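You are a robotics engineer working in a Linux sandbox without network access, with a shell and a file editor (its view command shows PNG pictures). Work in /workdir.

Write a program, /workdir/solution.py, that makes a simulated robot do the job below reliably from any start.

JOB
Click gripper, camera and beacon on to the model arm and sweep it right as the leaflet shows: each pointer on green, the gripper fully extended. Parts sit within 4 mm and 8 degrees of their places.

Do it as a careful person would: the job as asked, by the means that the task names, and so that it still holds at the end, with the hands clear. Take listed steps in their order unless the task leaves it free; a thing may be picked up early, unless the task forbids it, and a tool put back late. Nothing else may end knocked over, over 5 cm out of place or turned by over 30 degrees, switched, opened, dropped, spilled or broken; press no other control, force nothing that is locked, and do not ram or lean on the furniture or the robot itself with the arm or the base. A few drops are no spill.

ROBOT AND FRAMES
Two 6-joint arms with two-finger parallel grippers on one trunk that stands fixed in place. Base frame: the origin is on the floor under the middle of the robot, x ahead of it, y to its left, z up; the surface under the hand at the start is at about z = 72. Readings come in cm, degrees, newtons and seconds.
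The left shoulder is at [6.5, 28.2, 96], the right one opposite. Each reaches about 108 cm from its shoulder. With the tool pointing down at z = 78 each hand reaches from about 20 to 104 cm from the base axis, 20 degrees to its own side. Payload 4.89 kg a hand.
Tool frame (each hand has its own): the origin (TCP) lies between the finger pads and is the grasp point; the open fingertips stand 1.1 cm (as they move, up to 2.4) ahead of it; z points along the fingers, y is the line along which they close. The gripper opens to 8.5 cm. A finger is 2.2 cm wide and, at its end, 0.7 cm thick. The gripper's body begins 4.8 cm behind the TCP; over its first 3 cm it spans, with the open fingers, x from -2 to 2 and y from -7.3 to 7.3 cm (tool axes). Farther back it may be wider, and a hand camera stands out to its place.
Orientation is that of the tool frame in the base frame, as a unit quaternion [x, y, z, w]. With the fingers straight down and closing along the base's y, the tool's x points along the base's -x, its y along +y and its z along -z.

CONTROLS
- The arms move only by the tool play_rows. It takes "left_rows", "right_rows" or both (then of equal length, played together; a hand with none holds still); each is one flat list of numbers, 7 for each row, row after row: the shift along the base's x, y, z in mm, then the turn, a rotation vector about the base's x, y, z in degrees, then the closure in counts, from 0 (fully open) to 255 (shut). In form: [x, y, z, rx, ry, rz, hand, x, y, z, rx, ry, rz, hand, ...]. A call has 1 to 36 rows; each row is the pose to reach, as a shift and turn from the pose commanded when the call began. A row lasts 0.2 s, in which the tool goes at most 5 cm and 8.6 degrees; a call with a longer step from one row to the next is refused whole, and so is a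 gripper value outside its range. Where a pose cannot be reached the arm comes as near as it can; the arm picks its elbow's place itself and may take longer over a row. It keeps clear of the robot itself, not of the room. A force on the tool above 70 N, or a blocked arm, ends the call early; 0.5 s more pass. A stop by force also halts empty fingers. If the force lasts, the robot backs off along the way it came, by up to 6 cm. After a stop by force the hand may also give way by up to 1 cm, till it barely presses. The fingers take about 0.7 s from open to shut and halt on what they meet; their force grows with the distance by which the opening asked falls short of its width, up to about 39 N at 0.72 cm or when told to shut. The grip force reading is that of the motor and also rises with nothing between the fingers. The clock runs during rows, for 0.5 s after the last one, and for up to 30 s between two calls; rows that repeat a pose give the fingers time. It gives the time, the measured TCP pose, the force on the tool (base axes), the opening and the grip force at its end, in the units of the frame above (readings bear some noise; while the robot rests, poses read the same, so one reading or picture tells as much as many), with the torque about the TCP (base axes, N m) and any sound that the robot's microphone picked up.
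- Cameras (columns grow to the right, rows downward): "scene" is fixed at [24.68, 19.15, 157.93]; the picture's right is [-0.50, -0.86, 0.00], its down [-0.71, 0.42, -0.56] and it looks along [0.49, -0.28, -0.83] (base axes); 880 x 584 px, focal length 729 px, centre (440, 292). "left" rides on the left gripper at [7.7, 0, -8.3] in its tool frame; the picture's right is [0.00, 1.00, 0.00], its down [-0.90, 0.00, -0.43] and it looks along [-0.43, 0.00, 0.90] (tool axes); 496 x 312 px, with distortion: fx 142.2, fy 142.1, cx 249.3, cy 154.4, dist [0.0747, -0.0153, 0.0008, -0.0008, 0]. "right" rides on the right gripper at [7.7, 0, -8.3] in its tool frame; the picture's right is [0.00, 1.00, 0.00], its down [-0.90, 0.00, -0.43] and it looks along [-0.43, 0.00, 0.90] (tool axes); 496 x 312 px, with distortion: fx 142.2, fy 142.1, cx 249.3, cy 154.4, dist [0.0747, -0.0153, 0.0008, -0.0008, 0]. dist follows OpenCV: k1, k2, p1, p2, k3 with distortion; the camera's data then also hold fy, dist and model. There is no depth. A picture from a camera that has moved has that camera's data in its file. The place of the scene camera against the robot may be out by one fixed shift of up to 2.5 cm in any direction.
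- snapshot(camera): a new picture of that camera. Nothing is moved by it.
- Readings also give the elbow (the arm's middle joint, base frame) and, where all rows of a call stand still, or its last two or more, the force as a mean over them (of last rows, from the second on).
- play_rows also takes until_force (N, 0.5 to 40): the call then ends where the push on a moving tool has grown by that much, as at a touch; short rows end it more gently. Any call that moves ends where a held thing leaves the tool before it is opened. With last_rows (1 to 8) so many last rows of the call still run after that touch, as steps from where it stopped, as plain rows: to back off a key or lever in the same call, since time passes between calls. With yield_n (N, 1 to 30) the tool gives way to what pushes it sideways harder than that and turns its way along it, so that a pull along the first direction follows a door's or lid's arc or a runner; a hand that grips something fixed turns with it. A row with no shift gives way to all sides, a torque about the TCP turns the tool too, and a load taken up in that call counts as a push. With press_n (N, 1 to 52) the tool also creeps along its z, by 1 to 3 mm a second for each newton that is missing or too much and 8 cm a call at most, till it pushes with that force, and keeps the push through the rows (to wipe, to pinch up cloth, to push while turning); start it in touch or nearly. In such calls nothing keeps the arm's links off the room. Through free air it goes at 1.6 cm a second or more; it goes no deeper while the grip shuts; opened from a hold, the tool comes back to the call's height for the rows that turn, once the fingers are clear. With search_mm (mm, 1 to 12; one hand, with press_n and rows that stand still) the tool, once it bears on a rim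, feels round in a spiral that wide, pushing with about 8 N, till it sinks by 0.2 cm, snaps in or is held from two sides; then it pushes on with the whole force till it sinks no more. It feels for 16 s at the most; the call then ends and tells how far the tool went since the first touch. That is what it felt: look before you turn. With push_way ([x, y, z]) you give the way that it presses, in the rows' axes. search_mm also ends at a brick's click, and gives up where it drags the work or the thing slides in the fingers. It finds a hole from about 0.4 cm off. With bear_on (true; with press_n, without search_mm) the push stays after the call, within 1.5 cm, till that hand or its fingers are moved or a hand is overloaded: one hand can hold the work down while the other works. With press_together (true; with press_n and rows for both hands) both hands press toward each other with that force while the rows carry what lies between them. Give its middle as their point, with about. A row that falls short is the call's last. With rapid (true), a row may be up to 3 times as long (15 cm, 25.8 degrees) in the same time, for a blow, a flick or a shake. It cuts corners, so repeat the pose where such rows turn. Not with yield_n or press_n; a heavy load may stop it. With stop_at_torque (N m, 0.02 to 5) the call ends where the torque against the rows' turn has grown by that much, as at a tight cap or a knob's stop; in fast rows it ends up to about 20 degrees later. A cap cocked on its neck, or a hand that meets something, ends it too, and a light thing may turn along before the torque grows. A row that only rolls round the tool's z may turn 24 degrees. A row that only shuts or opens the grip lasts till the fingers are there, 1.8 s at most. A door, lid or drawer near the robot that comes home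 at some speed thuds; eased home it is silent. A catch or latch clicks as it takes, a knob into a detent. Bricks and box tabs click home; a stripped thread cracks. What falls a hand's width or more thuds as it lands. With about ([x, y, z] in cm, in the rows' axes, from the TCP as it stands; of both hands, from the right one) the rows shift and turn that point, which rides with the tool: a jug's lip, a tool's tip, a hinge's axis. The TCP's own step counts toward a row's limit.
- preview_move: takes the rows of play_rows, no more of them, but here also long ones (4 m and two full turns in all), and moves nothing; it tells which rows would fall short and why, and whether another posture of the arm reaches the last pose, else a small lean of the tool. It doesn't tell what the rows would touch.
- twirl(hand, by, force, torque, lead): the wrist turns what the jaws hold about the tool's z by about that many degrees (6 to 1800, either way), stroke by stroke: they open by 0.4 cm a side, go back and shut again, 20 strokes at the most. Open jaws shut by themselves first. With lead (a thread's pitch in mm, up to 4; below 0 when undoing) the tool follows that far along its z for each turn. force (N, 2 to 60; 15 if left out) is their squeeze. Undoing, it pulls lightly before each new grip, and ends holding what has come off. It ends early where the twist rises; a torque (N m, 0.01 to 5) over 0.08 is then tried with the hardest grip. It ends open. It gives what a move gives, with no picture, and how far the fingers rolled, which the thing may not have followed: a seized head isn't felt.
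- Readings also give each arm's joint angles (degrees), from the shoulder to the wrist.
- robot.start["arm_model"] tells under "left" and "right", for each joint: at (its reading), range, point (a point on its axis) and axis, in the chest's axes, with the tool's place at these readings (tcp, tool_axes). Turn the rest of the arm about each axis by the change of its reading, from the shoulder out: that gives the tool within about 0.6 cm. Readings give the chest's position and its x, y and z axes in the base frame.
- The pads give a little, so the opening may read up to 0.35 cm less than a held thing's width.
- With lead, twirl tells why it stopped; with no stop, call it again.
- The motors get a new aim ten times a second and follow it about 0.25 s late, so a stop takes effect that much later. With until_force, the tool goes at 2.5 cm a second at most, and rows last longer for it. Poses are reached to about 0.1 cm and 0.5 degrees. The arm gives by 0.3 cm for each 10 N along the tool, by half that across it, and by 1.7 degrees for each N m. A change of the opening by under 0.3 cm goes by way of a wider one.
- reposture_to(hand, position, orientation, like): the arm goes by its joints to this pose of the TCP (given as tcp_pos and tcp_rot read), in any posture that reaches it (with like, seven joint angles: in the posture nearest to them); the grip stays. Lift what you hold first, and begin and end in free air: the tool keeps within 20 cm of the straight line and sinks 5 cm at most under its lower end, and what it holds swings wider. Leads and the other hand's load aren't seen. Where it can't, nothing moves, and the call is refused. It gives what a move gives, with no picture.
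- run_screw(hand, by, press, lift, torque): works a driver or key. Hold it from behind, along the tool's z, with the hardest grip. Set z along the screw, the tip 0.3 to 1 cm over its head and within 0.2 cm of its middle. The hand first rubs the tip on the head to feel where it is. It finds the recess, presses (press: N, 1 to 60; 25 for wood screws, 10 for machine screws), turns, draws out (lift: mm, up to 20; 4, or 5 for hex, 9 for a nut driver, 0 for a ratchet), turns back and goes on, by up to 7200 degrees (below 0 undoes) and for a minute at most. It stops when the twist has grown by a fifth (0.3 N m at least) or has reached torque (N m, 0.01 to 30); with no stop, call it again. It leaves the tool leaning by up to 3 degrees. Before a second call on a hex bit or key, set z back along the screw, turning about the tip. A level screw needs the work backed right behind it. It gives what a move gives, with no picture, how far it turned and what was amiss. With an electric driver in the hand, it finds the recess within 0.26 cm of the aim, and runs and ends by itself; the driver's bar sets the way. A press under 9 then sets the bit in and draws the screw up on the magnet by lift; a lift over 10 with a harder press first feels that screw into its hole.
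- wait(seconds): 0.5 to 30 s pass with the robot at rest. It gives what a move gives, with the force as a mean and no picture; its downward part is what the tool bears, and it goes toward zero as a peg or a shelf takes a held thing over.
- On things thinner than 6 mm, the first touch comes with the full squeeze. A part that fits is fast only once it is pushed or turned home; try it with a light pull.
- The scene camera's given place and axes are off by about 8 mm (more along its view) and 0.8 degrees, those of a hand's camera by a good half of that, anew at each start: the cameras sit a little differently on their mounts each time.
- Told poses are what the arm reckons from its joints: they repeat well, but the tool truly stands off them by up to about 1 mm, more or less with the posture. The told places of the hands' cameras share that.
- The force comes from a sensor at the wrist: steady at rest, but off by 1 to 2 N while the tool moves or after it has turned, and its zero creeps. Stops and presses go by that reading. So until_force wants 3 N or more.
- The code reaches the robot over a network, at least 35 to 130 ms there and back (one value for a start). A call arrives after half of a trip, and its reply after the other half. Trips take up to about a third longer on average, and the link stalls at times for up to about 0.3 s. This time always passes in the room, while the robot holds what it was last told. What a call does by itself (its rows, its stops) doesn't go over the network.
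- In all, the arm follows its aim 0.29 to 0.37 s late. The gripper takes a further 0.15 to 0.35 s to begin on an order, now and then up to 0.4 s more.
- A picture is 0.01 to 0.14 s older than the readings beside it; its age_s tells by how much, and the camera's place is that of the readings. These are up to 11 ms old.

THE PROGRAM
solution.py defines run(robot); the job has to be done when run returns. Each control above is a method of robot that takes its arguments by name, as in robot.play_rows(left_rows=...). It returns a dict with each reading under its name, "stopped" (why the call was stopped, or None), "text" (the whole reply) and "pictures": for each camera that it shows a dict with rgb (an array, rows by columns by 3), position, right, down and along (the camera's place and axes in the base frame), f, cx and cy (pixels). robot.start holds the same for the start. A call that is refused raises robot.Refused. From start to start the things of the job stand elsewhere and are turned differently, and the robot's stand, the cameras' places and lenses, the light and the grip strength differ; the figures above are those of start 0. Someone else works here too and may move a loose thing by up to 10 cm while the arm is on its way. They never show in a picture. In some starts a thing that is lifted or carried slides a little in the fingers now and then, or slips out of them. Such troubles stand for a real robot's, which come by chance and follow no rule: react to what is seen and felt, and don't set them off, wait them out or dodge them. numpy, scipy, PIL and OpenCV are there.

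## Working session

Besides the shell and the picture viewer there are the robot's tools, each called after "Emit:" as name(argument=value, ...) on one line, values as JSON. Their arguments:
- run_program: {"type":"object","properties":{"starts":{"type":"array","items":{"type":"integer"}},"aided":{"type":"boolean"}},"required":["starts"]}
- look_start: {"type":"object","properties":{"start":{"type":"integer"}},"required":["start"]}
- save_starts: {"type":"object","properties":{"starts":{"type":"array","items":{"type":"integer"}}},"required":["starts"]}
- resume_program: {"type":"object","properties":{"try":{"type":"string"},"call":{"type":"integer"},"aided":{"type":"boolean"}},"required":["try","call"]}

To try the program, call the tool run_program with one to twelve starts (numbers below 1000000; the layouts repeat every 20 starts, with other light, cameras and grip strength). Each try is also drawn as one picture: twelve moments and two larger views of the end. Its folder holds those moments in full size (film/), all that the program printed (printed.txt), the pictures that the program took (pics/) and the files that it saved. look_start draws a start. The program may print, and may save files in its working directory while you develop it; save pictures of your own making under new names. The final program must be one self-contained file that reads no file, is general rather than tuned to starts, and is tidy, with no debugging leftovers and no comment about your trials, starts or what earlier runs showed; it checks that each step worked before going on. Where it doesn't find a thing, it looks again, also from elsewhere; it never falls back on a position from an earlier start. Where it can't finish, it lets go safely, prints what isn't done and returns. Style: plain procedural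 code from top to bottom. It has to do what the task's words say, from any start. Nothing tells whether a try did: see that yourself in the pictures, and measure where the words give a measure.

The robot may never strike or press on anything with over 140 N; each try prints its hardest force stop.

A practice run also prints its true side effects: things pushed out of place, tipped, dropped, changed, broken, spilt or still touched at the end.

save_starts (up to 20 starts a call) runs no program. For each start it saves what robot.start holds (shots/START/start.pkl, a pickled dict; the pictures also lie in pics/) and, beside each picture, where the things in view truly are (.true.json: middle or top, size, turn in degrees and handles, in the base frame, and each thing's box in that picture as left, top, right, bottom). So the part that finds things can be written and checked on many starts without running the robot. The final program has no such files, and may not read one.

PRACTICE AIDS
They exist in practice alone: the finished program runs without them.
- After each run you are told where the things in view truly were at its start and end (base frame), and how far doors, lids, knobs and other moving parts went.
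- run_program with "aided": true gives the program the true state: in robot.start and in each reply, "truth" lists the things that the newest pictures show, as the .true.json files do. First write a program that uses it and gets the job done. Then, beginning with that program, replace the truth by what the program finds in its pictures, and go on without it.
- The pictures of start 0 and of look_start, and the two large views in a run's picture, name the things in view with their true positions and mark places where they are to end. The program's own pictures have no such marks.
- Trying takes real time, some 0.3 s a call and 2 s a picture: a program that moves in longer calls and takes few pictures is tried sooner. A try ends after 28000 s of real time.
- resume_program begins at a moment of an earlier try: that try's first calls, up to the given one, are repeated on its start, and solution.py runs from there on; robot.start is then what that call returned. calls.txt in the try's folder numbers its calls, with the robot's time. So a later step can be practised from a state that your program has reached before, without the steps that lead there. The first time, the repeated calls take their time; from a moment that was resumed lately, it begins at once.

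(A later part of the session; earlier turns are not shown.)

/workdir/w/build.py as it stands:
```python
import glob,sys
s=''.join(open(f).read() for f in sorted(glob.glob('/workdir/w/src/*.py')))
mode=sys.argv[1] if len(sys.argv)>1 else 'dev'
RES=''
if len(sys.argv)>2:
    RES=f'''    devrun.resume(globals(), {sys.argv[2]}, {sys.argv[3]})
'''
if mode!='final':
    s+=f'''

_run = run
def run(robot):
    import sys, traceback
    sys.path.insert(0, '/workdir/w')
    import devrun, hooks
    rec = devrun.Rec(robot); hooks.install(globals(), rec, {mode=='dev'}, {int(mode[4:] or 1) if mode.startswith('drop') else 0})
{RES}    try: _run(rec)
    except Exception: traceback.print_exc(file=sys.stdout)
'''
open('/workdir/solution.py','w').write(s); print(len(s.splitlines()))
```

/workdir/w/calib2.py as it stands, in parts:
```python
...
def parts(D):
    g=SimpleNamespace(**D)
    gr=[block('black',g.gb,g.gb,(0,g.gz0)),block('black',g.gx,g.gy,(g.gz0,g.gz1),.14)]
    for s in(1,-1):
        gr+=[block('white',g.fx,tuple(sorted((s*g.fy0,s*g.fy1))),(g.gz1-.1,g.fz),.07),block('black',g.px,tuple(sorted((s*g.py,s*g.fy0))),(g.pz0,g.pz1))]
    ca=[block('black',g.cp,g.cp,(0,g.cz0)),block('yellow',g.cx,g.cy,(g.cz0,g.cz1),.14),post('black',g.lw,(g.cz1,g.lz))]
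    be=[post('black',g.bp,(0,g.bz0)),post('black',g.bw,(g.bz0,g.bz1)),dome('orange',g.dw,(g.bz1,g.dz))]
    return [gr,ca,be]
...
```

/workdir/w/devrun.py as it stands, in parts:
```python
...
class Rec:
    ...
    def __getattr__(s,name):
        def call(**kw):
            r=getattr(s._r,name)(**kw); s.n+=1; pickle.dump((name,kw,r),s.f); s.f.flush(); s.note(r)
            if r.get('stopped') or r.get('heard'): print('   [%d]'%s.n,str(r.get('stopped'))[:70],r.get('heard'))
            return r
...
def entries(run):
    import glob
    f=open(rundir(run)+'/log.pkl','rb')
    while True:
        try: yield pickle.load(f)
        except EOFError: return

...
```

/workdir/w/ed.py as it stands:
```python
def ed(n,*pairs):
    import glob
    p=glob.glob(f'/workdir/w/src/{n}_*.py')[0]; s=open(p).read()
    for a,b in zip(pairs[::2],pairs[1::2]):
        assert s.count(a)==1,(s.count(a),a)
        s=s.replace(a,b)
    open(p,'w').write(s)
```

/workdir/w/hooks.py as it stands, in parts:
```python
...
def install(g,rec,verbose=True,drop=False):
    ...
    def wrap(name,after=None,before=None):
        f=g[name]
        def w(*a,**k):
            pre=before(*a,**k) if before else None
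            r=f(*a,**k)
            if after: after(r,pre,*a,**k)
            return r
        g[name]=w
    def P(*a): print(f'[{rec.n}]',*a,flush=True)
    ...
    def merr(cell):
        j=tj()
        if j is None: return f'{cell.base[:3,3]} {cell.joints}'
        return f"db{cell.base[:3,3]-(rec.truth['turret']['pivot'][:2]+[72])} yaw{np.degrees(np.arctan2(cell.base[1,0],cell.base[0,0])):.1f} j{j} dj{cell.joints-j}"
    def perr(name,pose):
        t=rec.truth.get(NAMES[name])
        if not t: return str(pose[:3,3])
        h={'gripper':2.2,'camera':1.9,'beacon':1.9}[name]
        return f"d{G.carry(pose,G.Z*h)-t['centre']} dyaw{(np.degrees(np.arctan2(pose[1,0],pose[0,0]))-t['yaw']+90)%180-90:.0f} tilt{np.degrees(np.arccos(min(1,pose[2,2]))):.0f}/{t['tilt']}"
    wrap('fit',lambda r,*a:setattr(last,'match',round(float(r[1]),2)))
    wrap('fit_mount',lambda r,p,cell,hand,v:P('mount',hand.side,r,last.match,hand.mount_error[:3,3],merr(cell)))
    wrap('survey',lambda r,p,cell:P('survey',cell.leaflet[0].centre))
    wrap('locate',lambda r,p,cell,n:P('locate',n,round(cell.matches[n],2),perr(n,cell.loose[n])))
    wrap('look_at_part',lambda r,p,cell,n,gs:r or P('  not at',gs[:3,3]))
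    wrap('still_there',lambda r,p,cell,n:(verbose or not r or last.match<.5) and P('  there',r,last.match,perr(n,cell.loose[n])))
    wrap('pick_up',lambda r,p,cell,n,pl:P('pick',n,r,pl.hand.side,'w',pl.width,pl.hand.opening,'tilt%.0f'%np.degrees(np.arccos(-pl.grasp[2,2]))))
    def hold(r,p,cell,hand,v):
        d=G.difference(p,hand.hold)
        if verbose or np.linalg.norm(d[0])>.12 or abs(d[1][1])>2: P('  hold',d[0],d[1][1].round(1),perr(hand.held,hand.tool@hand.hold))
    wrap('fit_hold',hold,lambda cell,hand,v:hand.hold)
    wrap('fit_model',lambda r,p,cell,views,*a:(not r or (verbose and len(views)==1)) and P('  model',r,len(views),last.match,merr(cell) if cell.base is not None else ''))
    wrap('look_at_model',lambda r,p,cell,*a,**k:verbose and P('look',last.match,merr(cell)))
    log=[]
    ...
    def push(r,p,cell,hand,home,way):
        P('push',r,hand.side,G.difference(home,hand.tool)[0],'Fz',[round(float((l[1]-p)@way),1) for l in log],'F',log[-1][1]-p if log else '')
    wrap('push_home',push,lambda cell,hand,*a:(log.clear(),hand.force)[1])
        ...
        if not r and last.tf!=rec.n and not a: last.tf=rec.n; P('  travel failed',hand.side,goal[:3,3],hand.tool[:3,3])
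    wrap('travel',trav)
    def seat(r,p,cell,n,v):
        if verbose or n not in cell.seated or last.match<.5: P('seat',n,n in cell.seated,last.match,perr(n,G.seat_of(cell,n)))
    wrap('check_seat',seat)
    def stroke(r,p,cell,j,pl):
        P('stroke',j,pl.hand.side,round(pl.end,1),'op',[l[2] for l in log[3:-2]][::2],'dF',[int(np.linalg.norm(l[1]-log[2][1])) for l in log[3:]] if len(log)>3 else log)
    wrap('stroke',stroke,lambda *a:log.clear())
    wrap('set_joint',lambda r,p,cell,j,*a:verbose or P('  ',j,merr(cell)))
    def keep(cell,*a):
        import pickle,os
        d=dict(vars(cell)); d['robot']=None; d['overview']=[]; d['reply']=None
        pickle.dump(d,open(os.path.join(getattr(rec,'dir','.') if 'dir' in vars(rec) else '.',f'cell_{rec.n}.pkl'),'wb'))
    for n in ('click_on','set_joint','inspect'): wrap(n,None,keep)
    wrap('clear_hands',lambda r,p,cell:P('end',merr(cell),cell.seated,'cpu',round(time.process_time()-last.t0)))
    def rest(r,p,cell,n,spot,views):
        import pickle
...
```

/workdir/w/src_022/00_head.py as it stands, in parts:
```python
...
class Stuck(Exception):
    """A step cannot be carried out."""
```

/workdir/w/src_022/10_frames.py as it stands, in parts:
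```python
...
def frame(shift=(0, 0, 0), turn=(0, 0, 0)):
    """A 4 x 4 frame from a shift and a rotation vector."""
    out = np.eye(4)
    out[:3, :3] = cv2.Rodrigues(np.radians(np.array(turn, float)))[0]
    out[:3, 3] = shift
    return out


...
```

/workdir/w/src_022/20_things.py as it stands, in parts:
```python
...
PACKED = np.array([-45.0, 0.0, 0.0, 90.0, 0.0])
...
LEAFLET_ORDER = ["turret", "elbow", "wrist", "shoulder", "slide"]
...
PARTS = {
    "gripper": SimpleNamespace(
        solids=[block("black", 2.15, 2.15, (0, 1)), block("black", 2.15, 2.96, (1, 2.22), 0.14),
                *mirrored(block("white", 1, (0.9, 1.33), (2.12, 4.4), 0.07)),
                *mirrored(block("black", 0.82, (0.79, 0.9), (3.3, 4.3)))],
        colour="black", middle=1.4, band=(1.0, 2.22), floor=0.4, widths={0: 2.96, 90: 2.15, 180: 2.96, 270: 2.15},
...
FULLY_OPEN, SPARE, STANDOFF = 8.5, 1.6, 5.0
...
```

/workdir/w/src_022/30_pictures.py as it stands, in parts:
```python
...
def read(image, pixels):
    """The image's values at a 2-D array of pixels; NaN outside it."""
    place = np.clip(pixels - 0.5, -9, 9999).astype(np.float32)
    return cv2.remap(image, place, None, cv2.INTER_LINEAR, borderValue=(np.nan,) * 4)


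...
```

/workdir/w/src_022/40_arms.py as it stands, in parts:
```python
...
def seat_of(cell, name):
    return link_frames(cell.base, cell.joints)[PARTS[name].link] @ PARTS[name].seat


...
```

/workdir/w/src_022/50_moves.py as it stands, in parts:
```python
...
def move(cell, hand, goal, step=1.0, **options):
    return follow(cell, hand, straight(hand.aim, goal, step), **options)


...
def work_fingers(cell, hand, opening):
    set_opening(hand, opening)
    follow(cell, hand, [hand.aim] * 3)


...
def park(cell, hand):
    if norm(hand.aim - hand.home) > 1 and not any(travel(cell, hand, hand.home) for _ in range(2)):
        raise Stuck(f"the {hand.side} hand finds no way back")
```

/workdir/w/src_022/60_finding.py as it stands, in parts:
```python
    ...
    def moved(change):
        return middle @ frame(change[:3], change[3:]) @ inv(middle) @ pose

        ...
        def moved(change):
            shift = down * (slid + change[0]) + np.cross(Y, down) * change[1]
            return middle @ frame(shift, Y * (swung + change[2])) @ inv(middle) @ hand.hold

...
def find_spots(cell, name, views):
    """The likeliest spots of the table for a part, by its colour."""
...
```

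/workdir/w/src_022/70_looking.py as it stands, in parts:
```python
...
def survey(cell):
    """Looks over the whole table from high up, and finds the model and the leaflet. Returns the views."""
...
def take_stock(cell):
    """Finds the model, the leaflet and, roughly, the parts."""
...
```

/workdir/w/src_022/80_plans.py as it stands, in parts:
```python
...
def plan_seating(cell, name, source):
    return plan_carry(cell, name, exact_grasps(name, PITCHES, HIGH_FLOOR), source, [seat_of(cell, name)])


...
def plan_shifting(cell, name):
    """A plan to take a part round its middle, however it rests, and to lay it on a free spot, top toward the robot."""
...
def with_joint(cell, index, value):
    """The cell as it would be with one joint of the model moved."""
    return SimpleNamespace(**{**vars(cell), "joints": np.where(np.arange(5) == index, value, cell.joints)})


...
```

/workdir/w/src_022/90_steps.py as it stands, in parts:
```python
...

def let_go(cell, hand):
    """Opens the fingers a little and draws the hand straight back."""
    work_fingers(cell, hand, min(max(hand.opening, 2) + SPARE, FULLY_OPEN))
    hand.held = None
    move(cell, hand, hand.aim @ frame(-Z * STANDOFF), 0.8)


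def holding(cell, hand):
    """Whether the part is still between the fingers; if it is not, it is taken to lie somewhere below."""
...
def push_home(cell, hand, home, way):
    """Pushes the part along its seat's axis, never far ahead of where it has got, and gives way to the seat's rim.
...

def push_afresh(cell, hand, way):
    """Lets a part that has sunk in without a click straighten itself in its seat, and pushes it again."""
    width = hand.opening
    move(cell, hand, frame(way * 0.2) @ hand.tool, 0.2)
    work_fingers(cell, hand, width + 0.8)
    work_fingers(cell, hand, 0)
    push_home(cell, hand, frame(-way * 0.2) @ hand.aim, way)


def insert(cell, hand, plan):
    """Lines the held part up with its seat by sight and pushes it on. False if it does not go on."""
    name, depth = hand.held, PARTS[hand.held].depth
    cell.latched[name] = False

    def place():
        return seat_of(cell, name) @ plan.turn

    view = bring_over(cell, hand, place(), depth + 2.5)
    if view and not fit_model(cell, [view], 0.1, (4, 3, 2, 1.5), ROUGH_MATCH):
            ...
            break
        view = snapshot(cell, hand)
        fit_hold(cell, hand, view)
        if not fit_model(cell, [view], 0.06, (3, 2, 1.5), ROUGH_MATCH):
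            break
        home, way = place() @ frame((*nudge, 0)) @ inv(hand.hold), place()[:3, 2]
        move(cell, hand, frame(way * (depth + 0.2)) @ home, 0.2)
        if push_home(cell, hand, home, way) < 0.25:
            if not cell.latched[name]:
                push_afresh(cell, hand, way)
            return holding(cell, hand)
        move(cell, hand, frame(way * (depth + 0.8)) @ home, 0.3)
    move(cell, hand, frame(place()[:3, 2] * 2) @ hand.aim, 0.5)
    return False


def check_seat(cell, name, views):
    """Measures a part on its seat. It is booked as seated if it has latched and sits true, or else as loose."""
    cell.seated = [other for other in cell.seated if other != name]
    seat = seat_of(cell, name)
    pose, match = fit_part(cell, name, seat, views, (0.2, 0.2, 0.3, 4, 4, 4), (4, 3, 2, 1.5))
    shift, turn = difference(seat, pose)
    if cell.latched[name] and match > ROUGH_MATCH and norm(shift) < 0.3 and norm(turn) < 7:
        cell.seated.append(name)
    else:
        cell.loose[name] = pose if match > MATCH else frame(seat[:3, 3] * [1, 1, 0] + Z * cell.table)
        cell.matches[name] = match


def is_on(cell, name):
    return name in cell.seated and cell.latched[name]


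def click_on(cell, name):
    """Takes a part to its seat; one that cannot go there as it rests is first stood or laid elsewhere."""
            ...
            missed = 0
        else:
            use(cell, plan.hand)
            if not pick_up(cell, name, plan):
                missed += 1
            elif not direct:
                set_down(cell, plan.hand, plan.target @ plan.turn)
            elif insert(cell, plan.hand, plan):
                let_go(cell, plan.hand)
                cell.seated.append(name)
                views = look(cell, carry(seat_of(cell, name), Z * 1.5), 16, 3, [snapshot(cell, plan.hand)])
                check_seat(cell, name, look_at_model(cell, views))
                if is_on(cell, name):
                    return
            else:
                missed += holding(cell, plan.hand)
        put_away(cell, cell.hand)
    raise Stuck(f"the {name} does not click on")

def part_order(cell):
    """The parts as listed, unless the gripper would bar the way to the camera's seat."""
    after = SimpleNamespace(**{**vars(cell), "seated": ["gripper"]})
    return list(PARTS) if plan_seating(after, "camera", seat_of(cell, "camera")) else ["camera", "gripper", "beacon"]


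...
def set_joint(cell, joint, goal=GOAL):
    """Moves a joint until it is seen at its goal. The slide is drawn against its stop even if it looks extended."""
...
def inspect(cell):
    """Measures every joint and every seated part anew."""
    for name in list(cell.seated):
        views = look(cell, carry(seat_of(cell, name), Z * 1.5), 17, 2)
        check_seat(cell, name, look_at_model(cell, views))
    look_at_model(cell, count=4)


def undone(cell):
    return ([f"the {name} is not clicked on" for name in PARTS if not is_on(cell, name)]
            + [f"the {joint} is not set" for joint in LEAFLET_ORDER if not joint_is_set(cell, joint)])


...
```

```bash
cd /workdir/w && export OMP_NUM_THREADS=1 && cat > e2.py <<'E'
from ed import ed
s=open('src/90_steps.py').read()
a=s.index('def push_afresh'); b=s.index('def insert')
ed('90',s[a:b],'''def leave_latched(cell, hand, way):
    """Lets go of a part that has sunk into its seat. If it is not latched then, it is gripped and pushed anew."""
    name = hand.held
    for tries_left in (2, 1, 0):
        grip = frame(way * 0.1) @ hand.tool
        open_fingers(cell, hand)
        if cell.latched[name] or not (hand.held and tries_left):
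            break
        move(cell, hand, grip, 0.2)
        work_fingers(cell, hand, 0)
        push_home(cell, hand, frame(-way * 0.2) @ grip, way)
    draw_back(cell, hand)


''',
'''def let_go(cell, hand):
    """Opens the fingers a little and draws the hand straight back."""
    work_fingers(cell, hand, min(max(hand.opening, 2) + SPARE, FULLY_OPEN))
    hand.held = None
    move(cell, hand, hand.aim @ frame(-Z * STANDOFF), 0.8)
''','''def open_fingers(cell, hand):
    work_fingers(cell, hand, min(max(hand.opening, 2) + SPARE, FULLY_OPEN))


def draw_back(cell, hand):
    hand.held = None
    move(cell, hand, hand.aim @ frame(-Z * STANDOFF), 0.8)


def let_go(cell, hand):
    open_fingers(cell, hand)
    draw_back(cell, hand)
''',
'''            if not cell.latched[name]:
                push_afresh(cell, hand, way)
            return holding(cell, hand)
''','''            leave_latched(cell, hand, way)
            return True
''',
'''    """Lines the held part up with its seat by sight and pushes it on. False if it does not go on."""''',
'''    """Lines the held part up with its seat by sight, pushes it on and lets go. False if it does not go on."""''',
'''                let_go(cell, plan.hand)
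                cell.seated.append(name)
''','''                cell.seated.append(name)
''')
E
python e2.py && python - <<'E'
s=open('/workdir/w/hooks.py').read()
# quieter logging
s=s.replace("""wrap('still_there',lambda r,p,cell,n:(verbose or not r or last.match<.5)""","""wrap('still_there',lambda r,p,cell,n:(verbose or not r or last.match<.33)""")
s=s.replace("""        P('stroke',j,pl.hand.side,round(pl.end,1),'op'""","""        if verbose or len(log)<6 or max(np.linalg.norm(l[1]-log[2][1]) for l in log[3:])>12: P('stroke',j,pl.hand.side,round(pl.end,1),'op'""")
s=s.replace("""verbose or P('  ',j,merr(cell)))""","""verbose or P(j,cell.hand.side[0],cell.joints.round(1)))""")
s=s.replace("""wrap('survey',lambda r,p,cell:P('survey',cell.leaflet[0].centre))""","""wrap('survey',lambda r,p,cell:(verbose or rec.n>25) and P('survey',cell.leaflet[0].centre))""")
s=s.replace("""lambda r,p,cell,hand,v:P('mount'""","""lambda r,p,cell,hand,v:(verbose or last.match<.6) and P('mount'""")
s=s.replace("""lambda r,p,cell,n:P('locate'""","""lambda r,p,cell,n:(verbose or cell.matches[n]<.56) and P('locate'""")
s=s.replace("""        P('push',r,hand.side""","""        if verbose or r or len(log)>4: P('push',r,hand.side""")
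open('/workdir/w/hooks.py','w').write(s)
s=open('/workdir/w/devrun.py').read()
s=s.replace("print('   [%d]'%s.n,str(r.get('stopped'))[:70],r.get('heard'))","print('   [%d]'%s.n,str(r.get('stopped') or '')[15:70],r.get('heard') or '')")
open('/workdir/w/devrun.py','w').write(s)
E
python dry.py one 102; rm -rf src_023; cp -r src src_023; python build.py quiet
```

```text
102 c@[12. 20.]/90 (z82/30) SHIFT cr35 (z80/34) cl12 (z94/23)  6 rows 877 calls 103 cpu 10 route 3
1584
```

Emit:
run_program(starts=[20,26,21,25,27,28,29,30], aided=true)

```text
start 20: the program ran to its end; ended at 620 s after 257 calls; force stops 0; side effects: none; picture: runs/023_start20/film.png
truly, at the start (base frame, cm): beacon middle [61.7, 14.3, 73.9], turned -30.0 degrees; model gripper middle [62.5, 3.1, 74.2], turned -49.0 degrees; model camera middle [77.6, 5.2, 73.9], turned 107.0 degrees; turret middle [72.5, -13.7, 81.0], turned to -45.0 degrees (shut -45.0, open 0.0); upper arm middle [77.8, -8.4, 82.5], turned to -90.0 degrees (shut -90.0, open 45.0); slide middle [85.2, -1.0, 86.9], slid to -0.0 (shut 0.0, open 3.0); forearm middle [84.0, -2.2, 82.5], turned to -0.0 degrees (shut 0.0, open 110.0); wrist middle [85.8, -0.4, 84.7], turned to 90.0 degrees (shut -30.0, open 90.0); parts block middle [74.6, 2.9, 72.6], turned -75.0 degrees
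truly, at the end (base frame, cm): beacon middle [67.7, -9.2, 75.1], turned -55.0 degrees; model gripper middle [72.3, -33.1, 93.4], turned 0.0 degrees; model camera middle [72.4, -28.0, 97.9], turned 179.0 degrees; wrist middle [72.4, -25.8, 96.2], turned to 46.7 degrees (shut -30.0, open 90.0); slide middle [72.4, -30.6, 94.1], slid to 3.0 (shut 0.0, open 3.0); forearm middle [72.4, -22.0, 95.2], turned to 44.1 degrees (shut 0.0, open 110.0); upper arm middle [72.5, -15.6, 89.8], turned to 14.9 degrees (shut -90.0, open 45.0); turret middle [72.5, -13.7, 81.0], turned to -0.5 degrees (shut -45.0, open 0.0)
truly, parts that move: turret turns from -45 (shut) to 0 (open) degrees: -45 at the start, -45 to 0 on the way, -0.5 at the end; upper arm turns from -90 (shut) to 45 (open) degrees: -90 at the start, -90 to 14.9 on the way, 14.9 at the end; slide slides from 0 (shut) to 30 (open) mm: -0 at the start, -0 to 30 on the way, 30 at the end; forearm turns from 0 (shut) to 110 (open) degrees: -0 at the start, -0 to 45.6 on the way, 44.1 at the end; wrist turns from -30 (shut) to 90 (open) degrees: 90 at the start, 46.7 to 90 on the way, 46.7 at the end
[45] pick gripper True left w 2.96 3.0 tilt8
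   [54]  snap
[91]   there True 0.31 d[-0.03  0.04 -0.06] dyaw1 tilt0/0
[93] pick camera True right w 2.17 2.21 tilt8
   [101]  snap
[122] pick beacon True right w 2.13 2.13 tilt4
   [131]  snap
[158] turret r [-0.1 -0.1  0.  89.7  0. ]
[175] elbow r [ 0.2 -0.1 46.2 89.  -0. ]
[194] wrist r [-0.4 -0.4 44.4 47.9  0.2]
[215] shoulder r [ -0.6 104.4  43.5  47.    0. ]
[231] slide r [ -0.3 104.9  43.9  46.6   2.9]
[257] end db[-0.13  0.02 -0.08] yaw-0.0 j[ -0.5 104.9  44.1  46.7   3. ] dj[ 0.26  0.07 -0.16 -0.33 -0.13] ['gripper', 'camera', 'beacon'] cpu 37
Done.

start 26: the program ran to its end; ended at 622 s after 253 calls; force stops 0; side effects: none; picture: runs/023_start26/film.png
truly, at the start (base frame, cm): beacon middle [91.8, 21.6, 73.9], turned 26.0 degrees; model gripper middle [65.5, 7.8, 74.2], turned -165.0 degrees; model camera middle [72.5, 26.4, 73.9], turned 145.0 degrees; parts block middle [68.5, 26.8, 72.6], turned -103.0 degrees; turret middle [77.5, -3.7, 81.0], turned to -45.0 degrees (shut -45.0, open 0.0); upper arm middle [82.8, 1.6, 82.5], turned to -90.0 degrees (shut -90.0, open 45.0)
truly, at the end (base frame, cm): beacon middle [72.7, 0.8, 75.1], turned 53.0 degrees; model gripper middle [77.5, -23.1, 93.5], turned -180.0 degrees; model camera middle [77.5, -17.9, 98.0], turned 180.0 degrees; slide middle [77.5, -20.6, 94.2], slid to 3.0 (shut 0.0, open 3.0); wrist middle [77.5, -15.8, 96.2], turned to 45.4 degrees (shut -30.0, open 90.0); forearm middle [77.5, -12.0, 95.2], turned to 44.6 degrees (shut 0.0, open 110.0); parts block middle [68.5, 26.8, 72.6], turned -103.0 degrees; upper arm middle [77.5, -5.6, 89.8], turned to 14.7 degrees (shut -90.0, open 45.0)
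truly, parts that move: turret turns from -45 (shut) to 0 (open) degrees: -45 at the start, -45 to 0 on the way, -0 at the end; upper arm turns from -90 (shut) to 45 (open) degrees: -90 at the start, -90 to 14.7 on the way, 14.7 at the end; slide slides from 0 (shut) to 30 (open) mm: -0 at the start, -0 to 30 on the way, 30 at the end; wrist turns from -30 (shut) to 90 (open) degrees: 90 at the start, 45.4 to 90 on the way, 45.4 at the end; forearm turns from 0 (shut) to 110 (open) degrees: -0 at the start, -0 to 45.6 on the way, 44.6 at the end
[44] pick gripper True left w 2.96 3.0 tilt8
   [53]  snap
[74] pick camera True left w 2.17 2.21 tilt12
   [81]  snap
[103] pick beacon True left w 2.13 2.12 tilt4
   [112]  snap
[136] turret l [ 0.  -0.2  0.2 90.4  0. ]
[153] elbow l [ 0.2 -0.2 46.2 89.8 -0. ]
[171] wrist l [ 0.2 -0.1 44.7 45.9  0.1]
[207] shoulder r [ -3.9 104.6  43.9  46.    0. ]
[227] slide r [  0.3 104.7  44.6  45.2   2.9]
[253] end db[ 0.04 -0.06  0.1 ] yaw0.1 j[ -0.  104.7  44.6  45.4   3. ] dj[ 0.17  0.05 -0.08 -0.1  -0.07] ['gripper', 'camera', 'beacon'] cpu 35
Done.

start 21: the program ran to its end; ended at 719 s after 284 calls; force stops 0; side effects: none; picture: runs/023_start21/film.png
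truly, at the start (base frame, cm): beacon middle [76.1, 21.6, 73.9], turned 85.0 degrees; model gripper middle [63.3, 12.9, 74.2], turned 27.0 degrees; model camera middle [71.2, 26.0, 73.9], turned -16.0 degrees; turret middle [67.5, 1.3, 81.0], turned to -45.0 degrees (shut -45.0, open 0.0); parts block middle [63.5, 27.3, 72.6], turned -90.0 degrees; slide middle [80.2, 14.0, 86.9], slid to -0.0 (shut 0.0, open 3.0); wrist middle [80.8, 14.6, 84.7], turned to 90.0 degrees (shut -30.0, open 90.0); upper arm middle [72.8, 6.6, 82.5], turned to -90.0 degrees (shut -90.0, open 45.0); forearm middle [79.0, 12.8, 82.5], turned to -0.0 degrees (shut 0.0, open 110.0); arm leaflet middle [96.2, 21.8, 85.3], turned -104.0 degrees
truly, at the end (base frame, cm): beacon middle [62.7, 5.8, 75.1], turned 114.0 degrees; model gripper middle [67.3, -18.3, 93.2], turned 179.0 degrees; model camera middle [67.3, -13.2, 97.7], turned 179.0 degrees; slide middle [67.3, -15.8, 93.9], slid to 3.0 (shut 0.0, open 3.0); wrist middle [67.4, -11.0, 96.0], turned to 44.3 degrees (shut -30.0, open 90.0); forearm middle [67.4, -7.2, 95.0], turned to 45.6 degrees (shut 0.0, open 110.0); parts block middle [63.5, 27.3, 72.6], turned -90.0 degrees; upper arm middle [67.5, -0.7, 89.8], turned to 15.3 degrees (shut -90.0, open 45.0); turret middle [67.5, 1.3, 81.0], turned to -0.6 degrees (shut -45.0, open 0.0)
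truly, parts that move: turret turns from -45 (shut) to 0 (open) degrees: -45 at the start, -45 to -0.3 on the way, -0.6 at the end; slide slides from 0 (shut) to 30 (open) mm: -0 at the start, -0 to 30 on the way, 30 at the end; wrist turns from -30 (shut) to 90 (open) degrees: 90 at the start, 44.3 to 90 on the way, 44.3 at the end; upper arm turns from -90 (shut) to 45 (open) degrees: -90 at the start, -90 to 15.3 on the way, 15.3 at the end; forearm turns from 0 (shut) to 110 (open) degrees: -0 at the start, -0 to 46.3 on the way, 45.6 at the end
[48] pick gripper True left w 2.15 2.24 tilt0
   [58]  snap
[79] pick camera True left w 2.17 2.21 tilt4
   [88]  snap
[110] pick beacon True left w 2.13 2.16 tilt4
   [120]  snap
[120] push 0.0 left [-0.14  0.05  0.28] Fz [4.9, 5.3, -0.1, 1.9, 6.7] F [-1.7  0.6  6.7]
[144] turret l [-0.3  0.1 -0.  90.1  0. ]
[163] elbow l [-0.2  0.4 46.4 89.5 -0.1]
[180] wrist l [-0.2  0.2 45.7 44.1  0.1]
[221] shoulder l [ -0.5 104.8  45.2  44.8  -0. ]
[259] slide r [ -0.4 105.5  45.6  43.7   2.9]
[284] end db[-0.04  0.02  0.04] yaw-0.4 j[ -0.6 105.3  45.6  44.3   3. ] dj[ 0.03  0.04 -0.04 -0.15 -0.04] ['gripper', 'camera', 'beacon'] cpu 41
Done.

start 25: the program ran to its end; ended at 608 s after 256 calls; force stops 0; side effects: none; picture: runs/023_start25/film.png
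truly, at the start (base frame, cm): beacon middle [66.3, 26.3, 73.9], turned 91.0 degrees; model gripper middle [61.1, -4.0, 74.2], turned 44.0 degrees; model camera middle [75.2, 7.9, 73.9], turned -95.0 degrees; parts block middle [73.5, 22.3, 72.6], turned -90.0 degrees; turret middle [77.5, -3.7, 81.0], turned to -45.0 degrees (shut -45.0, open 0.0); upper arm middle [82.8, 1.6, 82.5], turned to -90.0 degrees (shut -90.0, open 45.0); slide middle [90.2, 9.0, 86.9], slid to -0.0 (shut 0.0, open 3.0); wrist middle [90.8, 9.6, 84.7], turned to 90.0 degrees (shut -30.0, open 90.0); forearm middle [89.0, 7.8, 82.5], turned to -0.0 degrees (shut 0.0, open 110.0)
truly, at the end (base frame, cm): beacon middle [72.7, 0.8, 75.1], turned -174.0 degrees; model gripper middle [77.5, -23.3, 93.2], turned 180.0 degrees; model camera middle [77.5, -18.2, 97.7], turned 0.0 degrees; slide middle [77.5, -20.8, 93.9], slid to 3.0 (shut 0.0, open 3.0); wrist middle [77.5, -16.0, 96.0], turned to 44.9 degrees (shut -30.0, open 90.0); forearm middle [77.5, -12.2, 95.0], turned to 45.1 degrees (shut 0.0, open 110.0); upper arm middle [77.5, -5.7, 89.8], turned to 15.5 degrees (shut -90.0, open 45.0)
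truly, parts that move: turret turns from -45 (shut) to 0 (open) degrees: -45 at the start, -45 to 0 on the way, -0 at the end; upper arm turns from -90 (shut) to 45 (open) degrees: -90 at the start, -90 to 15.5 on the way, 15.5 at the end; slide slides from 0 (shut) to 30 (open) mm: -0 at the start, -0 to 30 on the way, 30 at the end; wrist turns from -30 (shut) to 90 (open) degrees: 90 at the start, 44.9 to 90 on the way, 44.9 at the end; forearm turns from 0 (shut) to 110 (open) degrees: -0 at the start, -0 to 46.2 on the way, 45.1 at the end
[47] pick gripper True left w 2.96 3.0 tilt8
   [57]  snap
[78] pick camera True left w 2.17 2.2 tilt12
   [86]  snap
   [87]  pop
   [90]  snap
[110] pick beacon True left w 2.13 2.16 tilt4
   [119]  snap
[143] turret l [ 0.  -0.2  0.3 89.5  0. ]
[161] elbow l [-0.2  0.2 46.2 89.2 -0. ]
[179] wrist l [ 0.2 -0.1 45.1 45.5  0.1]
[215] shoulder r [ -2.6 104.5  44.9  45.3  -0.1]
[231] slide r [ -0.1 105.5  45.   44.7   2.9]
[256] end db[ 0.04  0.11 -0.05] yaw0.0 j[ -0.  105.5  45.1  44.9   3. ] dj[ 0.    0.17 -0.19 -0.21 -0.1 ] ['gripper', 'camera', 'beacon'] cpu 33
Done.

start 27: the program ran to its end; ended at 649 s after 262 calls; force stops 0; side effects: none; picture: runs/023_start27/film.png
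truly, at the start (base frame, cm): beacon middle [78.6, 12.3, 73.9], turned 128.0 degrees; model gripper middle [71.3, -8.6, 74.2], turned -149.0 degrees; model camera middle [67.8, 8.5, 73.9], turned 66.0 degrees; turret middle [67.5, -18.7, 81.0], turned to -45.0 degrees (shut -45.0, open 0.0); upper arm middle [72.8, -13.4, 82.5], turned to -90.0 degrees (shut -90.0, open 45.0); slide middle [80.2, -6.0, 86.9], slid to -0.0 (shut 0.0, open 3.0); forearm middle [79.0, -7.2, 82.5], turned to -0.0 degrees (shut 0.0, open 110.0); wrist middle [80.8, -5.4, 84.7], turned to 90.0 degrees (shut -30.0, open 90.0); parts block middle [63.5, 7.3, 72.6], turned -90.0 degrees
truly, at the end (base frame, cm): beacon middle [62.7, -14.2, 75.1], turned 102.0 degrees; model gripper middle [67.4, -38.1, 93.0], turned -1.0 degrees; model camera middle [67.4, -33.1, 97.7], turned 0.0 degrees; wrist middle [67.4, -30.9, 96.1], turned to 47.2 degrees (shut -30.0, open 90.0); forearm middle [67.5, -27.1, 95.1], turned to 44.7 degrees (shut 0.0, open 110.0); slide middle [67.4, -35.6, 93.8], slid to 2.97 (shut 0.0, open 3.0); upper arm middle [67.5, -20.7, 89.8], turned to 15.1 degrees (shut -90.0, open 45.0); turret middle [67.5, -18.7, 81.0], turned to -0.3 degrees (shut -45.0, open 0.0); parts block middle [63.5, 7.3, 72.6], turned -90.0 degrees
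truly, parts that move: turret turns from -45 (shut) to 0 (open) degrees: -45 at the start, -45 to 0 on the way, -0.3 at the end; upper arm turns from -90 (shut) to 45 (open) degrees: -90 at the start, -90 to 15.1 on the way, 15.1 at the end; slide slides from 0 (shut) to 30 (open) mm: -0 at the start, -0 to 29.7 on the way, 29.7 at the end; forearm turns from 0 (shut) to 110 (open) degrees: -0 at the start, -0 to 46.2 on the way, 44.7 at the end; wrist turns from -30 (shut) to 90 (open) degrees: 90 at the start, 47.2 to 90 on the way, 47.2 at the end
[45] pick gripper True left w 2.15 2.2 tilt25
   [55]  snap
[76] pick camera True left w 2.17 2.2 tilt4
   [85]  snap
[107] pick beacon True left w 2.13 2.17 tilt4
   [117]  snap
[117] push 0.0 left [-0.11  0.03  0.2 ] Fz [2.5, 5.7, -0.1, 2.1, 5.2] F [-4.6  1.   5.2]
[142] turret l [ 0.2 -0.2  0.2 89.5  0. ]
[161] elbow l [-0.1  0.1 47.  88.5  0. ]
[179] wrist l [ 0.1  0.1 44.9 47.3  0. ]
[218] shoulder r [ -3.  104.   44.8  47.6   0. ]
[238] slide r [ -0.2 104.8  44.8  47.    2.9]
[262] end db[-0.08 -0.05 -0.  ] yaw0.2 j[ -0.3  105.1   44.7   47.2    2.97] dj[-0.1  -0.16  0.05 -0.13 -0.05] ['gripper', 'camera', 'beacon'] cpu 35
Done.

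start 28: the program ran to its end; ended at 744 s after 309 calls; force stops 0; side effects: none; picture: runs/023_start28/film.png
truly, at the start (base frame, cm): beacon middle [66.6, 30.2, 73.9], turned 115.0 degrees; model gripper middle [60.1, -3.5, 74.2], turned -148.0 degrees; model camera middle [63.3, 18.7, 73.9], turned 44.0 degrees; turret middle [72.5, -8.7, 81.0], turned to -45.0 degrees (shut -45.0, open 0.0); upper arm middle [77.8, -3.4, 82.5], turned to -90.0 degrees (shut -90.0, open 45.0); slide middle [85.2, 4.0, 86.9], slid to -0.0 (shut 0.0, open 3.0); parts block middle [68.5, 17.3, 72.6], turned -90.0 degrees; forearm middle [84.0, 2.8, 82.5], turned to -0.0 degrees (shut 0.0, open 110.0); wrist middle [85.8, 4.6, 84.7], turned to 90.0 degrees (shut -30.0, open 90.0); arm leaflet middle [97.5, 15.6, 85.3], turned -102.0 degrees
truly, at the end (base frame, cm): beacon middle [67.7, -4.2, 75.1], turned 49.0 degrees; model gripper middle [72.5, -28.2, 93.2], turned 180.0 degrees; model camera middle [72.5, -23.1, 97.7], turned 0.0 degrees; slide middle [72.5, -25.7, 93.9], slid to 3.0 (shut 0.0, open 3.0); wrist middle [72.5, -20.9, 96.1], turned to 45.2 degrees (shut -30.0, open 90.0); forearm middle [72.5, -17.1, 95.1], turned to 45.3 degrees (shut 0.0, open 110.0); upper arm middle [72.5, -10.6, 89.8], turned to 14.9 degrees (shut -90.0, open 45.0); turret middle [72.5, -8.7, 81.0], turned to 0.0 degrees (shut -45.0, open 0.0); parts block middle [68.5, 17.3, 72.6], turned -90.0 degrees
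truly, parts that move: turret turns from -45 (shut) to 0 (open) degrees: -45 at the start, -45 to -0 on the way, 0 at the end; upper arm turns from -90 (shut) to 45 (open) degrees: -90 at the start, -90 to 14.9 on the way, 14.9 at the end; slide slides from 0 (shut) to 30 (open) mm: -0 at the start, -0 to 30 on the way, 30 at the end; forearm turns from 0 (shut) to 110 (open) degrees: -0 at the start, -0 to 46.3 on the way, 45.3 at the end; wrist turns from -30 (shut) to 90 (open) degrees: 90 at the start, 45.2 to 90 on the way, 45.2 at the end
[46] pick gripper True left w 2.96 3.0 tilt4
   [47] 24 (left hand): the held thing left the tool; the comma thud
[47]   travel failed left [84.98  4.09 94.41] [81.82  1.9  94.53]
[71]   not at [81.99  1.81 72.  ]
[77]   on seat? gripper False 0.11
[93] survey [101.97  15.24  85.72]
[106] pick gripper True left w 2.15 2.2 tilt60
   [114]  snap
[135] pick camera True left w 2.17 2.2 tilt4
   [142]  snap
[162] pick beacon True left w 2.13 2.17 tilt4
   [169]  snap
[196] turret l [-0.1 -0.1  0.2 90.3  0. ]
[214] elbow l [ 0.1  0.5 46.8 89.6 -0.1]
[232] wrist l [-0.1  0.6 45.3 46.   0.1]
[269] shoulder r [ -2.4 104.1  45.1  45.9  -0.1]
[285] slide r [ -0.1 105.   45.3  45.1   2.9]
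[309] end db[ 0.07  0.05 -0.03] yaw0.3 j[  0.  104.9  45.3  45.2   3. ] dj[-0.11  0.16 -0.18 -0.28 -0.12] ['gripper', 'camera', 'beacon'] cpu 47
Done.

start 29: the program ran to its end; ended at 608 s after 252 calls; force stops 0; side effects: none; picture: runs/023_start29/film.png
truly, at the start (base frame, cm): beacon middle [84.1, 8.8, 73.9], turned 59.0 degrees; model gripper middle [62.8, 1.7, 74.2], turned -14.0 degrees; model camera middle [75.1, 7.7, 73.9], turned 153.0 degrees; parts block middle [68.5, 12.3, 72.6], turned -90.0 degrees; turret middle [72.5, -13.7, 81.0], turned to -45.0 degrees (shut -45.0, open 0.0); slide middle [85.2, -1.0, 86.9], slid to -0.0 (shut 0.0, open 3.0); upper arm middle [77.8, -8.4, 82.5], turned to -90.0 degrees (shut -90.0, open 45.0); wrist middle [85.8, -0.4, 84.7], turned to 90.0 degrees (shut -30.0, open 90.0); forearm middle [84.0, -2.2, 82.5], turned to -0.0 degrees (shut 0.0, open 110.0); arm leaflet middle [103.2, 11.6, 85.3], turned -84.0 degrees
truly, at the end (base frame, cm): beacon middle [67.7, -9.2, 75.1], turned 113.0 degrees; model gripper middle [72.4, -33.3, 93.0], turned 0.0 degrees; model camera middle [72.4, -28.3, 97.6], turned 180.0 degrees; wrist middle [72.4, -26.0, 95.9], turned to 45.1 degrees (shut -30.0, open 90.0); slide middle [72.4, -30.8, 93.8], slid to 3.0 (shut 0.0, open 3.0); forearm middle [72.4, -22.2, 95.0], turned to 45.2 degrees (shut 0.0, open 110.0); upper arm middle [72.5, -15.7, 89.7], turned to 15.6 degrees (shut -90.0, open 45.0); turret middle [72.5, -13.7, 81.0], turned to -0.4 degrees (shut -45.0, open 0.0); parts block middle [68.5, 12.3, 72.6], turned -90.0 degrees
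truly, parts that move: turret turns from -45 (shut) to 0 (open) degrees: -45 at the start, -45 to 0 on the way, -0.4 at the end; slide slides from 0 (shut) to 30 (open) mm: -0 at the start, -0 to 30 on the way, 30 at the end; upper arm turns from -90 (shut) to 45 (open) degrees: -90 at the start, -90 to 15.6 on the way, 15.6 at the end; wrist turns from -30 (shut) to 90 (open) degrees: 90 at the start, 45.1 to 90 on the way, 45.1 at the end; forearm turns from 0 (shut) to 110 (open) degrees: -0 at the start, -0 to 46.6 on the way, 45.2 at the end
[43] pick gripper True left w 2.96 3.0 tilt8
   [52]  snap
[74] pick camera True left w 2.17 2.21 tilt12
   [81]  snap
[102] pick beacon True left w 2.13 2.15 tilt4
   [111]  snap
[135] turret l [ 0.1  0.1  0.1 89.5 -0. ]
[155] elbow l [-0.1  0.  47.1 89.3 -0.1]
[172] wrist l [-0.   0.2 45.2 45.6  0.1]
[209] shoulder r [ -2.2 104.9  44.9  45.1  -0. ]
[226] slide r [ -0.4 105.7  45.   44.9   2.9]
[252] end db[-0.06 -0.11  0.01] yaw0.1 j[ -0.4 105.6  45.2  45.1   3. ] dj[-0.08  0.2  -0.21 -0.29 -0.06] ['gripper', 'camera', 'beacon'] cpu 35
Done.

start 30: the program ran to its end; ended at 632 s after 254 calls; force stops 0; side effects: none; picture: runs/023_start30/film.png
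truly, at the start (base frame, cm): beacon middle [69.0, 31.0, 73.9], turned -3.0 degrees; model gripper middle [75.4, 7.7, 74.2], turned -113.0 degrees; model camera middle [80.7, 15.0, 73.9], turned 124.0 degrees; turret middle [77.5, -3.7, 81.0], turned to -45.0 degrees (shut -45.0, open 0.0); parts block middle [73.5, 22.3, 72.6], turned -90.0 degrees; upper arm middle [82.8, 1.6, 82.5], turned to -90.0 degrees (shut -90.0, open 45.0)
truly, at the end (base frame, cm): beacon middle [72.7, 0.8, 75.1], turned 22.0 degrees; model gripper middle [77.5, -23.2, 93.2], turned 0.0 degrees; model camera middle [77.5, -18.1, 97.8], turned 180.0 degrees; slide middle [77.5, -20.7, 93.9], slid to 3.0 (shut 0.0, open 3.0); wrist middle [77.5, -15.9, 96.1], turned to 46.8 degrees (shut -30.0, open 90.0); forearm middle [77.5, -12.1, 95.1], turned to 44.1 degrees (shut 0.0, open 110.0); upper arm middle [77.5, -5.7, 89.8], turned to 15.4 degrees (shut -90.0, open 45.0)
truly, parts that move: turret turns from -45 (shut) to 0 (open) degrees: -45 at the start, -45 to 0 on the way, 0 at the end; upper arm turns from -90 (shut) to 45 (open) degrees: -90 at the start, -90 to 15.4 on the way, 15.4 at the end; slide slides from 0 (shut) to 30 (open) mm: -0 at the start, -0 to 30 on the way, 30 at the end; wrist turns from -30 (shut) to 90 (open) degrees: 90 at the start, 46.8 to 90 on the way, 46.8 at the end; forearm turns from 0 (shut) to 110 (open) degrees: -0 at the start, -0 to 45.7 on the way, 44.1 at the end
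[46] pick gripper True left w 2.96 3.01 tilt8
   [54]  snap
   [55]  pop
   [58]  snap
[79] pick camera True left w 2.17 2.2 tilt12
   [86]  snap
[108] pick beacon True left w 2.13 2.17 tilt4
   [117]  snap
[141] turret l [ 0.1 -0.1  0.4 89.8  0. ]
[158] elbow l [ 0.1 -0.1 46.3 89.6 -0. ]
[175] wrist l [-0.   0.  44.1 47.   0.1]
[214] shoulder r [ -3.8 104.7  43.8  47.2  -0. ]
[230] slide r [  0.1 105.5  43.9  46.5   2.9]
[254] end db[0.03 0.07 0.03] yaw-0.0 j[  0.  105.4  44.1  46.8   3. ] dj[ 0.1   0.12 -0.04 -0.29 -0.04] ['gripper', 'camera', 'beacon'] cpu 36
Done.
```

```bash
cd /workdir/w && export OMP_NUM_THREADS=1 && python - <<'E'
from devrun import entries
for i,(n,k,r) in enumerate(entries((23,30))):
    if i in (50,51,54,55,58,60,61):
        print(i,n,[x for x in r if not x.startswith(('left','right'))], r.get('t'))
        print('   ',r['text'][:330].replace('\n',' | '), '...', r['text'][-200:].replace('\n',' | ') if i in(54,55) else '')
        if i in(54,55,58): print('   ',[t for t in r['truth'] if t['name']=='model gripper'])
E
```

```text
50 snapshot ['stopped', 'text', 'taken', 'truth', 'pictures'] None
    taken ... 
51 play_rows ['stopped', 'text', 't', 'chest position', 'chest axes', 'truth', 'pictures'] 115.3
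    t: 115.3 | left_tcp_pos: [90.03, 9.26, 92.12] | left_tcp_rot: [0.381, 0.922, -0.024, 0.063] | left_ft_force: [-1.0, 2.3, 0.7] | left_moment: [-0.31, -0.16, 0.04] | left_opening: 3.01 | left_finger_force: 23.1 | left_joint angles: [11.6, 60.6, 0.0, 32.1, 99.4, 85.9, -33.0] | left_elbow: [42.1, 33.8, 116.79] | right_tcp_pos: [43.98, -29.05, 106.0] |  ... 
54 play_rows ['stopped', 'text', 't', 'chest position', 'chest axes', 'heard', 'truth', 'pictures'] 120.6
    t: 120.6 | left_tcp_pos: [89.99, 9.21, 91.16] | left_tcp_rot: [0.379, 0.923, -0.024, 0.063] | left_ft_force: [-0.2, 1.6, 4.8] | left_moment: [-0.27, 0.02, 0.14] | left_opening: 3.01 | left_finger_force: 22.9 | left_joint angles: [11.7, 60.8, 0.0, 33.2, 100.6, 86.0, -32.8] | left_elbow: [42.18, 33.79, 116.68] | right_tcp_pos: [43.97, -29.05, 106.0 ...  -41.21, 137.09] | left joints allow a turn about the tool's z of: [140.0, -200.0] | chest position: [-0.03, -0.0, 96.01] | chest axes: [[1.0, 0.0, 0.0001], [0.0, 1.0, 0.0], [-0.0001, 0.0, 1.0]] | heard: snap
    [{'name': 'model gripper', 'centre': [90.2, 9.1, 89.5], 'size': [2.2, 3.0, 4.4], 'yaw': -45.0, 'tilt': 0, 'foot_top_z': [87.3, 91.7]}]
55 play_rows ['stopped', 'text', 't', 'chest position', 'chest axes', 'heard', 'truth', 'pictures'] 123.0
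    t: 123.0 | left_tcp_pos: [89.99, 9.21, 91.15] | left_tcp_rot: [0.381, 0.922, -0.024, 0.063] | left_ft_force: [-0.7, 3.2, 0.3] | left_mean force: [-0.41, 3.05, 0.5] | left_moment: [-0.44, -0.11, 0.04] | left_opening: 4.59 | left_finger_force: 0.1 | left_joint angles: [11.7, 60.7, 0.0, 33.3, 100.7, 86.0, -33.0] | left_elbow: [42.2, 33.8, 116.79] | ri ... w: [-4.8, -41.2, 137.12] | left joints allow a turn about the tool's z of: [140.0, -200.0] | chest position: [-0.02, -0.0, 96.01] | chest axes: [[1.0, 0.0, 0.0], [0.0, 1.0, 0.0], [0.0, 0.0, 1.0]] | heard: pop
    [{'name': 'model gripper', 'centre': [90.2, 9.1, 89.5], 'size': [2.2, 3.0, 4.4], 'yaw': -45.0, 'tilt': 0, 'foot_top_z': [87.3, 91.7]}]
58 play_rows ['stopped', 'text', 't', 'chest position', 'chest axes', 'heard', 'truth', 'pictures'] 128.1
    t: 128.1 | left_tcp_pos: [90.01, 9.22, 91.26] | left_tcp_rot: [0.381, 0.922, -0.024, 0.063] | left_ft_force: [-0.6, 3.1, 6.5] | left_moment: [-0.43, 0.01, 0.04] | left_opening: 3.01 | left_finger_force: 22.5 | left_joint angles: [11.7, 60.7, 0.0, 33.2, 100.6, 85.9, -32.9] | left_elbow: [42.2, 33.8, 116.79] | right_tcp_pos: [43.96, -29.05, 106.01] ... 
    [{'name': 'model gripper', 'centre': [90.2, 9.1, 89.5], 'size': [2.2, 3.0, 4.4], 'yaw': -45.0, 'tilt': 0, 'foot_top_z': [87.3, 91.7]}]
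60 play_rows ['stopped', 'text', 't', 'chest position', 'chest axes', 'truth', 'pictures'] 132.8
    t: 132.8 | left_tcp_pos: [89.5, 9.61, 95.82] | left_tcp_rot: [0.381, 0.922, -0.024, 0.063] | left_ft_force: [-0.6, 2.2, 0.5] | left_moment: [-0.31, -0.1, 0.01] | left_opening: 4.59 | left_finger_force: 0.1 | left_joint angles: [11.5, 58.8, 0.0, 30.2, 95.6, 85.9, -33.2] | left_elbow: [41.5, 34.1, 117.99] | right_tcp_pos: [43.99, -29.04, 106.0] | rig ... 
61 snapshot ['stopped', 'text', 'taken', 'truth', 'pictures'] None
    taken ... 
```

```bash
cd /workdir/w && export OMP_NUM_THREADS=1 && cat > e3.py <<'E'
from ed import ed
ed('80','''def with_joint(cell, index, value):
    """The cell as it would be with one joint of the model moved."""
    return SimpleNamespace(**{**vars(cell), "joints": np.where(np.arange(5) == index, value, cell.joints)})


''','',
'''    stages = [[with_joint(cell, index, value) for value in way] for way in ways]
''','''    stages = [[supposing(cell, joints=np.where(np.arange(5) == index, value, cell.joints)) for value in way] for way in ways]
''',
'''def pinch(roll,''','''def supposing(cell, **changes):
    """The state of the work as it would be after some changes."""
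    return SimpleNamespace(**{**vars(cell), **changes})


def pinch(roll,''')
ed('70','''    """Finds the model, the leaflet and, roughly, the parts."""
    park(cell, cell.hands["right"])
    views = survey(cell)
    for name in reversed(PARTS):
        for spot in find_spots(cell, name, views)[:1]:
            cell.loose[name] = frame(spot)
''','''    """Finds the model, the leaflet and, roughly, the loose parts."""
    park(cell, cell.hands["right"])
    cell.hand = cell.hands["left"]
    views = survey(cell)
    for name in reversed(PARTS):
        if name not in cell.seated:
            for spot in find_spots(cell, name, views)[:1]:
                cell.loose[name] = frame(spot)
''',
'''    cell.hand = cell.hands["left"]
    return cell''','''    return cell''',
'''cell = SimpleNamespace(robot=robot, hands={}, table=72.0, base=None, joints=PACKED, leaflet=[], loose={},
                           matches={}, seated=[], latched=dict.fromkeys(PARTS, False), overview=[], failures=0,
                           random=np.random.default_rng(0))''',
'''cell = SimpleNamespace(robot=robot, hands={}, hand=None, table=72.0, base=None, joints=PACKED, leaflet=[],
                           loose={}, matches={}, seated=[], latched=dict.fromkeys(PARTS, False), overview=[],
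                           failures=0, random=np.random.default_rng(0))''')
ed('90','''    before = cell.joints
    for joint in ("turret", "shoulder"):''','''    if not plan_shifting(supposing(cell, base=None), name):
        raise Stuck(f"the {name} is out of reach")
    before = cell.joints
    for joint in ("turret", "shoulder"):''',
'''    after = SimpleNamespace(**{**vars(cell), "seated": ["gripper"]})
    return list(PARTS) if plan_seating(after, "camera", seat_of(cell, "camera")) else ["camera", "gripper", "beacon"]''',
'''    if plan_seating(supposing(cell, seated=["gripper"]), "camera", seat_of(cell, "camera")):
        return list(PARTS)
    return ["camera", "gripper", "beacon"]''',
'''def work(cell):
    take_stock(cell)
    order = part_order(cell)
    for _ in range(3):
        for joint in LEAFLET_ORDER:
            for name in order:
                if not is_on(cell, name):
                    click_on(cell, name)
            set_joint(cell, joint)
        inspect(cell)
        if not undone(cell):
            return
''','''def work(cell):
    """Clicks the parts on and sets the joints. A part that comes off on the way is put back before the next joint."""
    take_stock(cell)
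    order = part_order(cell)
    for joint in LEAFLET_ORDER:
        for name in order:
            if not is_on(cell, name):
                click_on(cell, name)
        set_joint(cell, joint)
    inspect(cell)
''',
'''    for stage in (work, clear_hands):
        try:
            stage(cell)
        except (Stuck, robot.Refused) as trouble:
            print("Stopped:", trouble)
    print("Not done: " + "; ".join(undone(cell)) if undone(cell) else "Done.")''',
'''    for _ in range(3):
        for stage in (work, clear_hands):
            try:
                stage(cell)
            except (Stuck, robot.Refused) as trouble:
                print("Stopped:", trouble)
        if not undone(cell):
            print("Done.")
            return
    print("Not done:", "; ".join(undone(cell)))''')
E
python e3.py; sed -i 's/    cell.hands\[.left.\].calibrated=True/    cell.hands["left"].calibrated=True; cell.hand=cell.hands["left"]/' plan_test.py
(python dry.py plain 6 > o1.txt 2>&1 &  python dry.py one 103 104 105 > o2.txt 2>&1; wait); cat o1.txt o2.txt; rm -rf src_024; cp -r src src_024; python build.py drop2
```

```text
6 gl8 (z94/21) cl12 (z92/42) bl4 (z88/24) tul>0 ell>45 wrl>45 shr>105 slr>3  0 rows 2075 calls 238 cpu 13 route 6
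103 c@[ 3. 21.]/90 (z78/25) SHIFT cl35 (z78/37) cl12 (z96/25)  6 rows 674 calls 83 cpu 13 route 1
104 c@[12. 15.]/180 (z95/42) SHIFT cl135 (z80/34) cl60 (z89/30) cl12 (z95/22)  6 rows 809 calls 104 cpu 14 route 2
105 g@[-18.   3.]/90 (z78/37) SHIFT gl35 (z78/37) gl8 (z99/24)  7 rows 659 calls 85 cpu 3 route 1
1590
```

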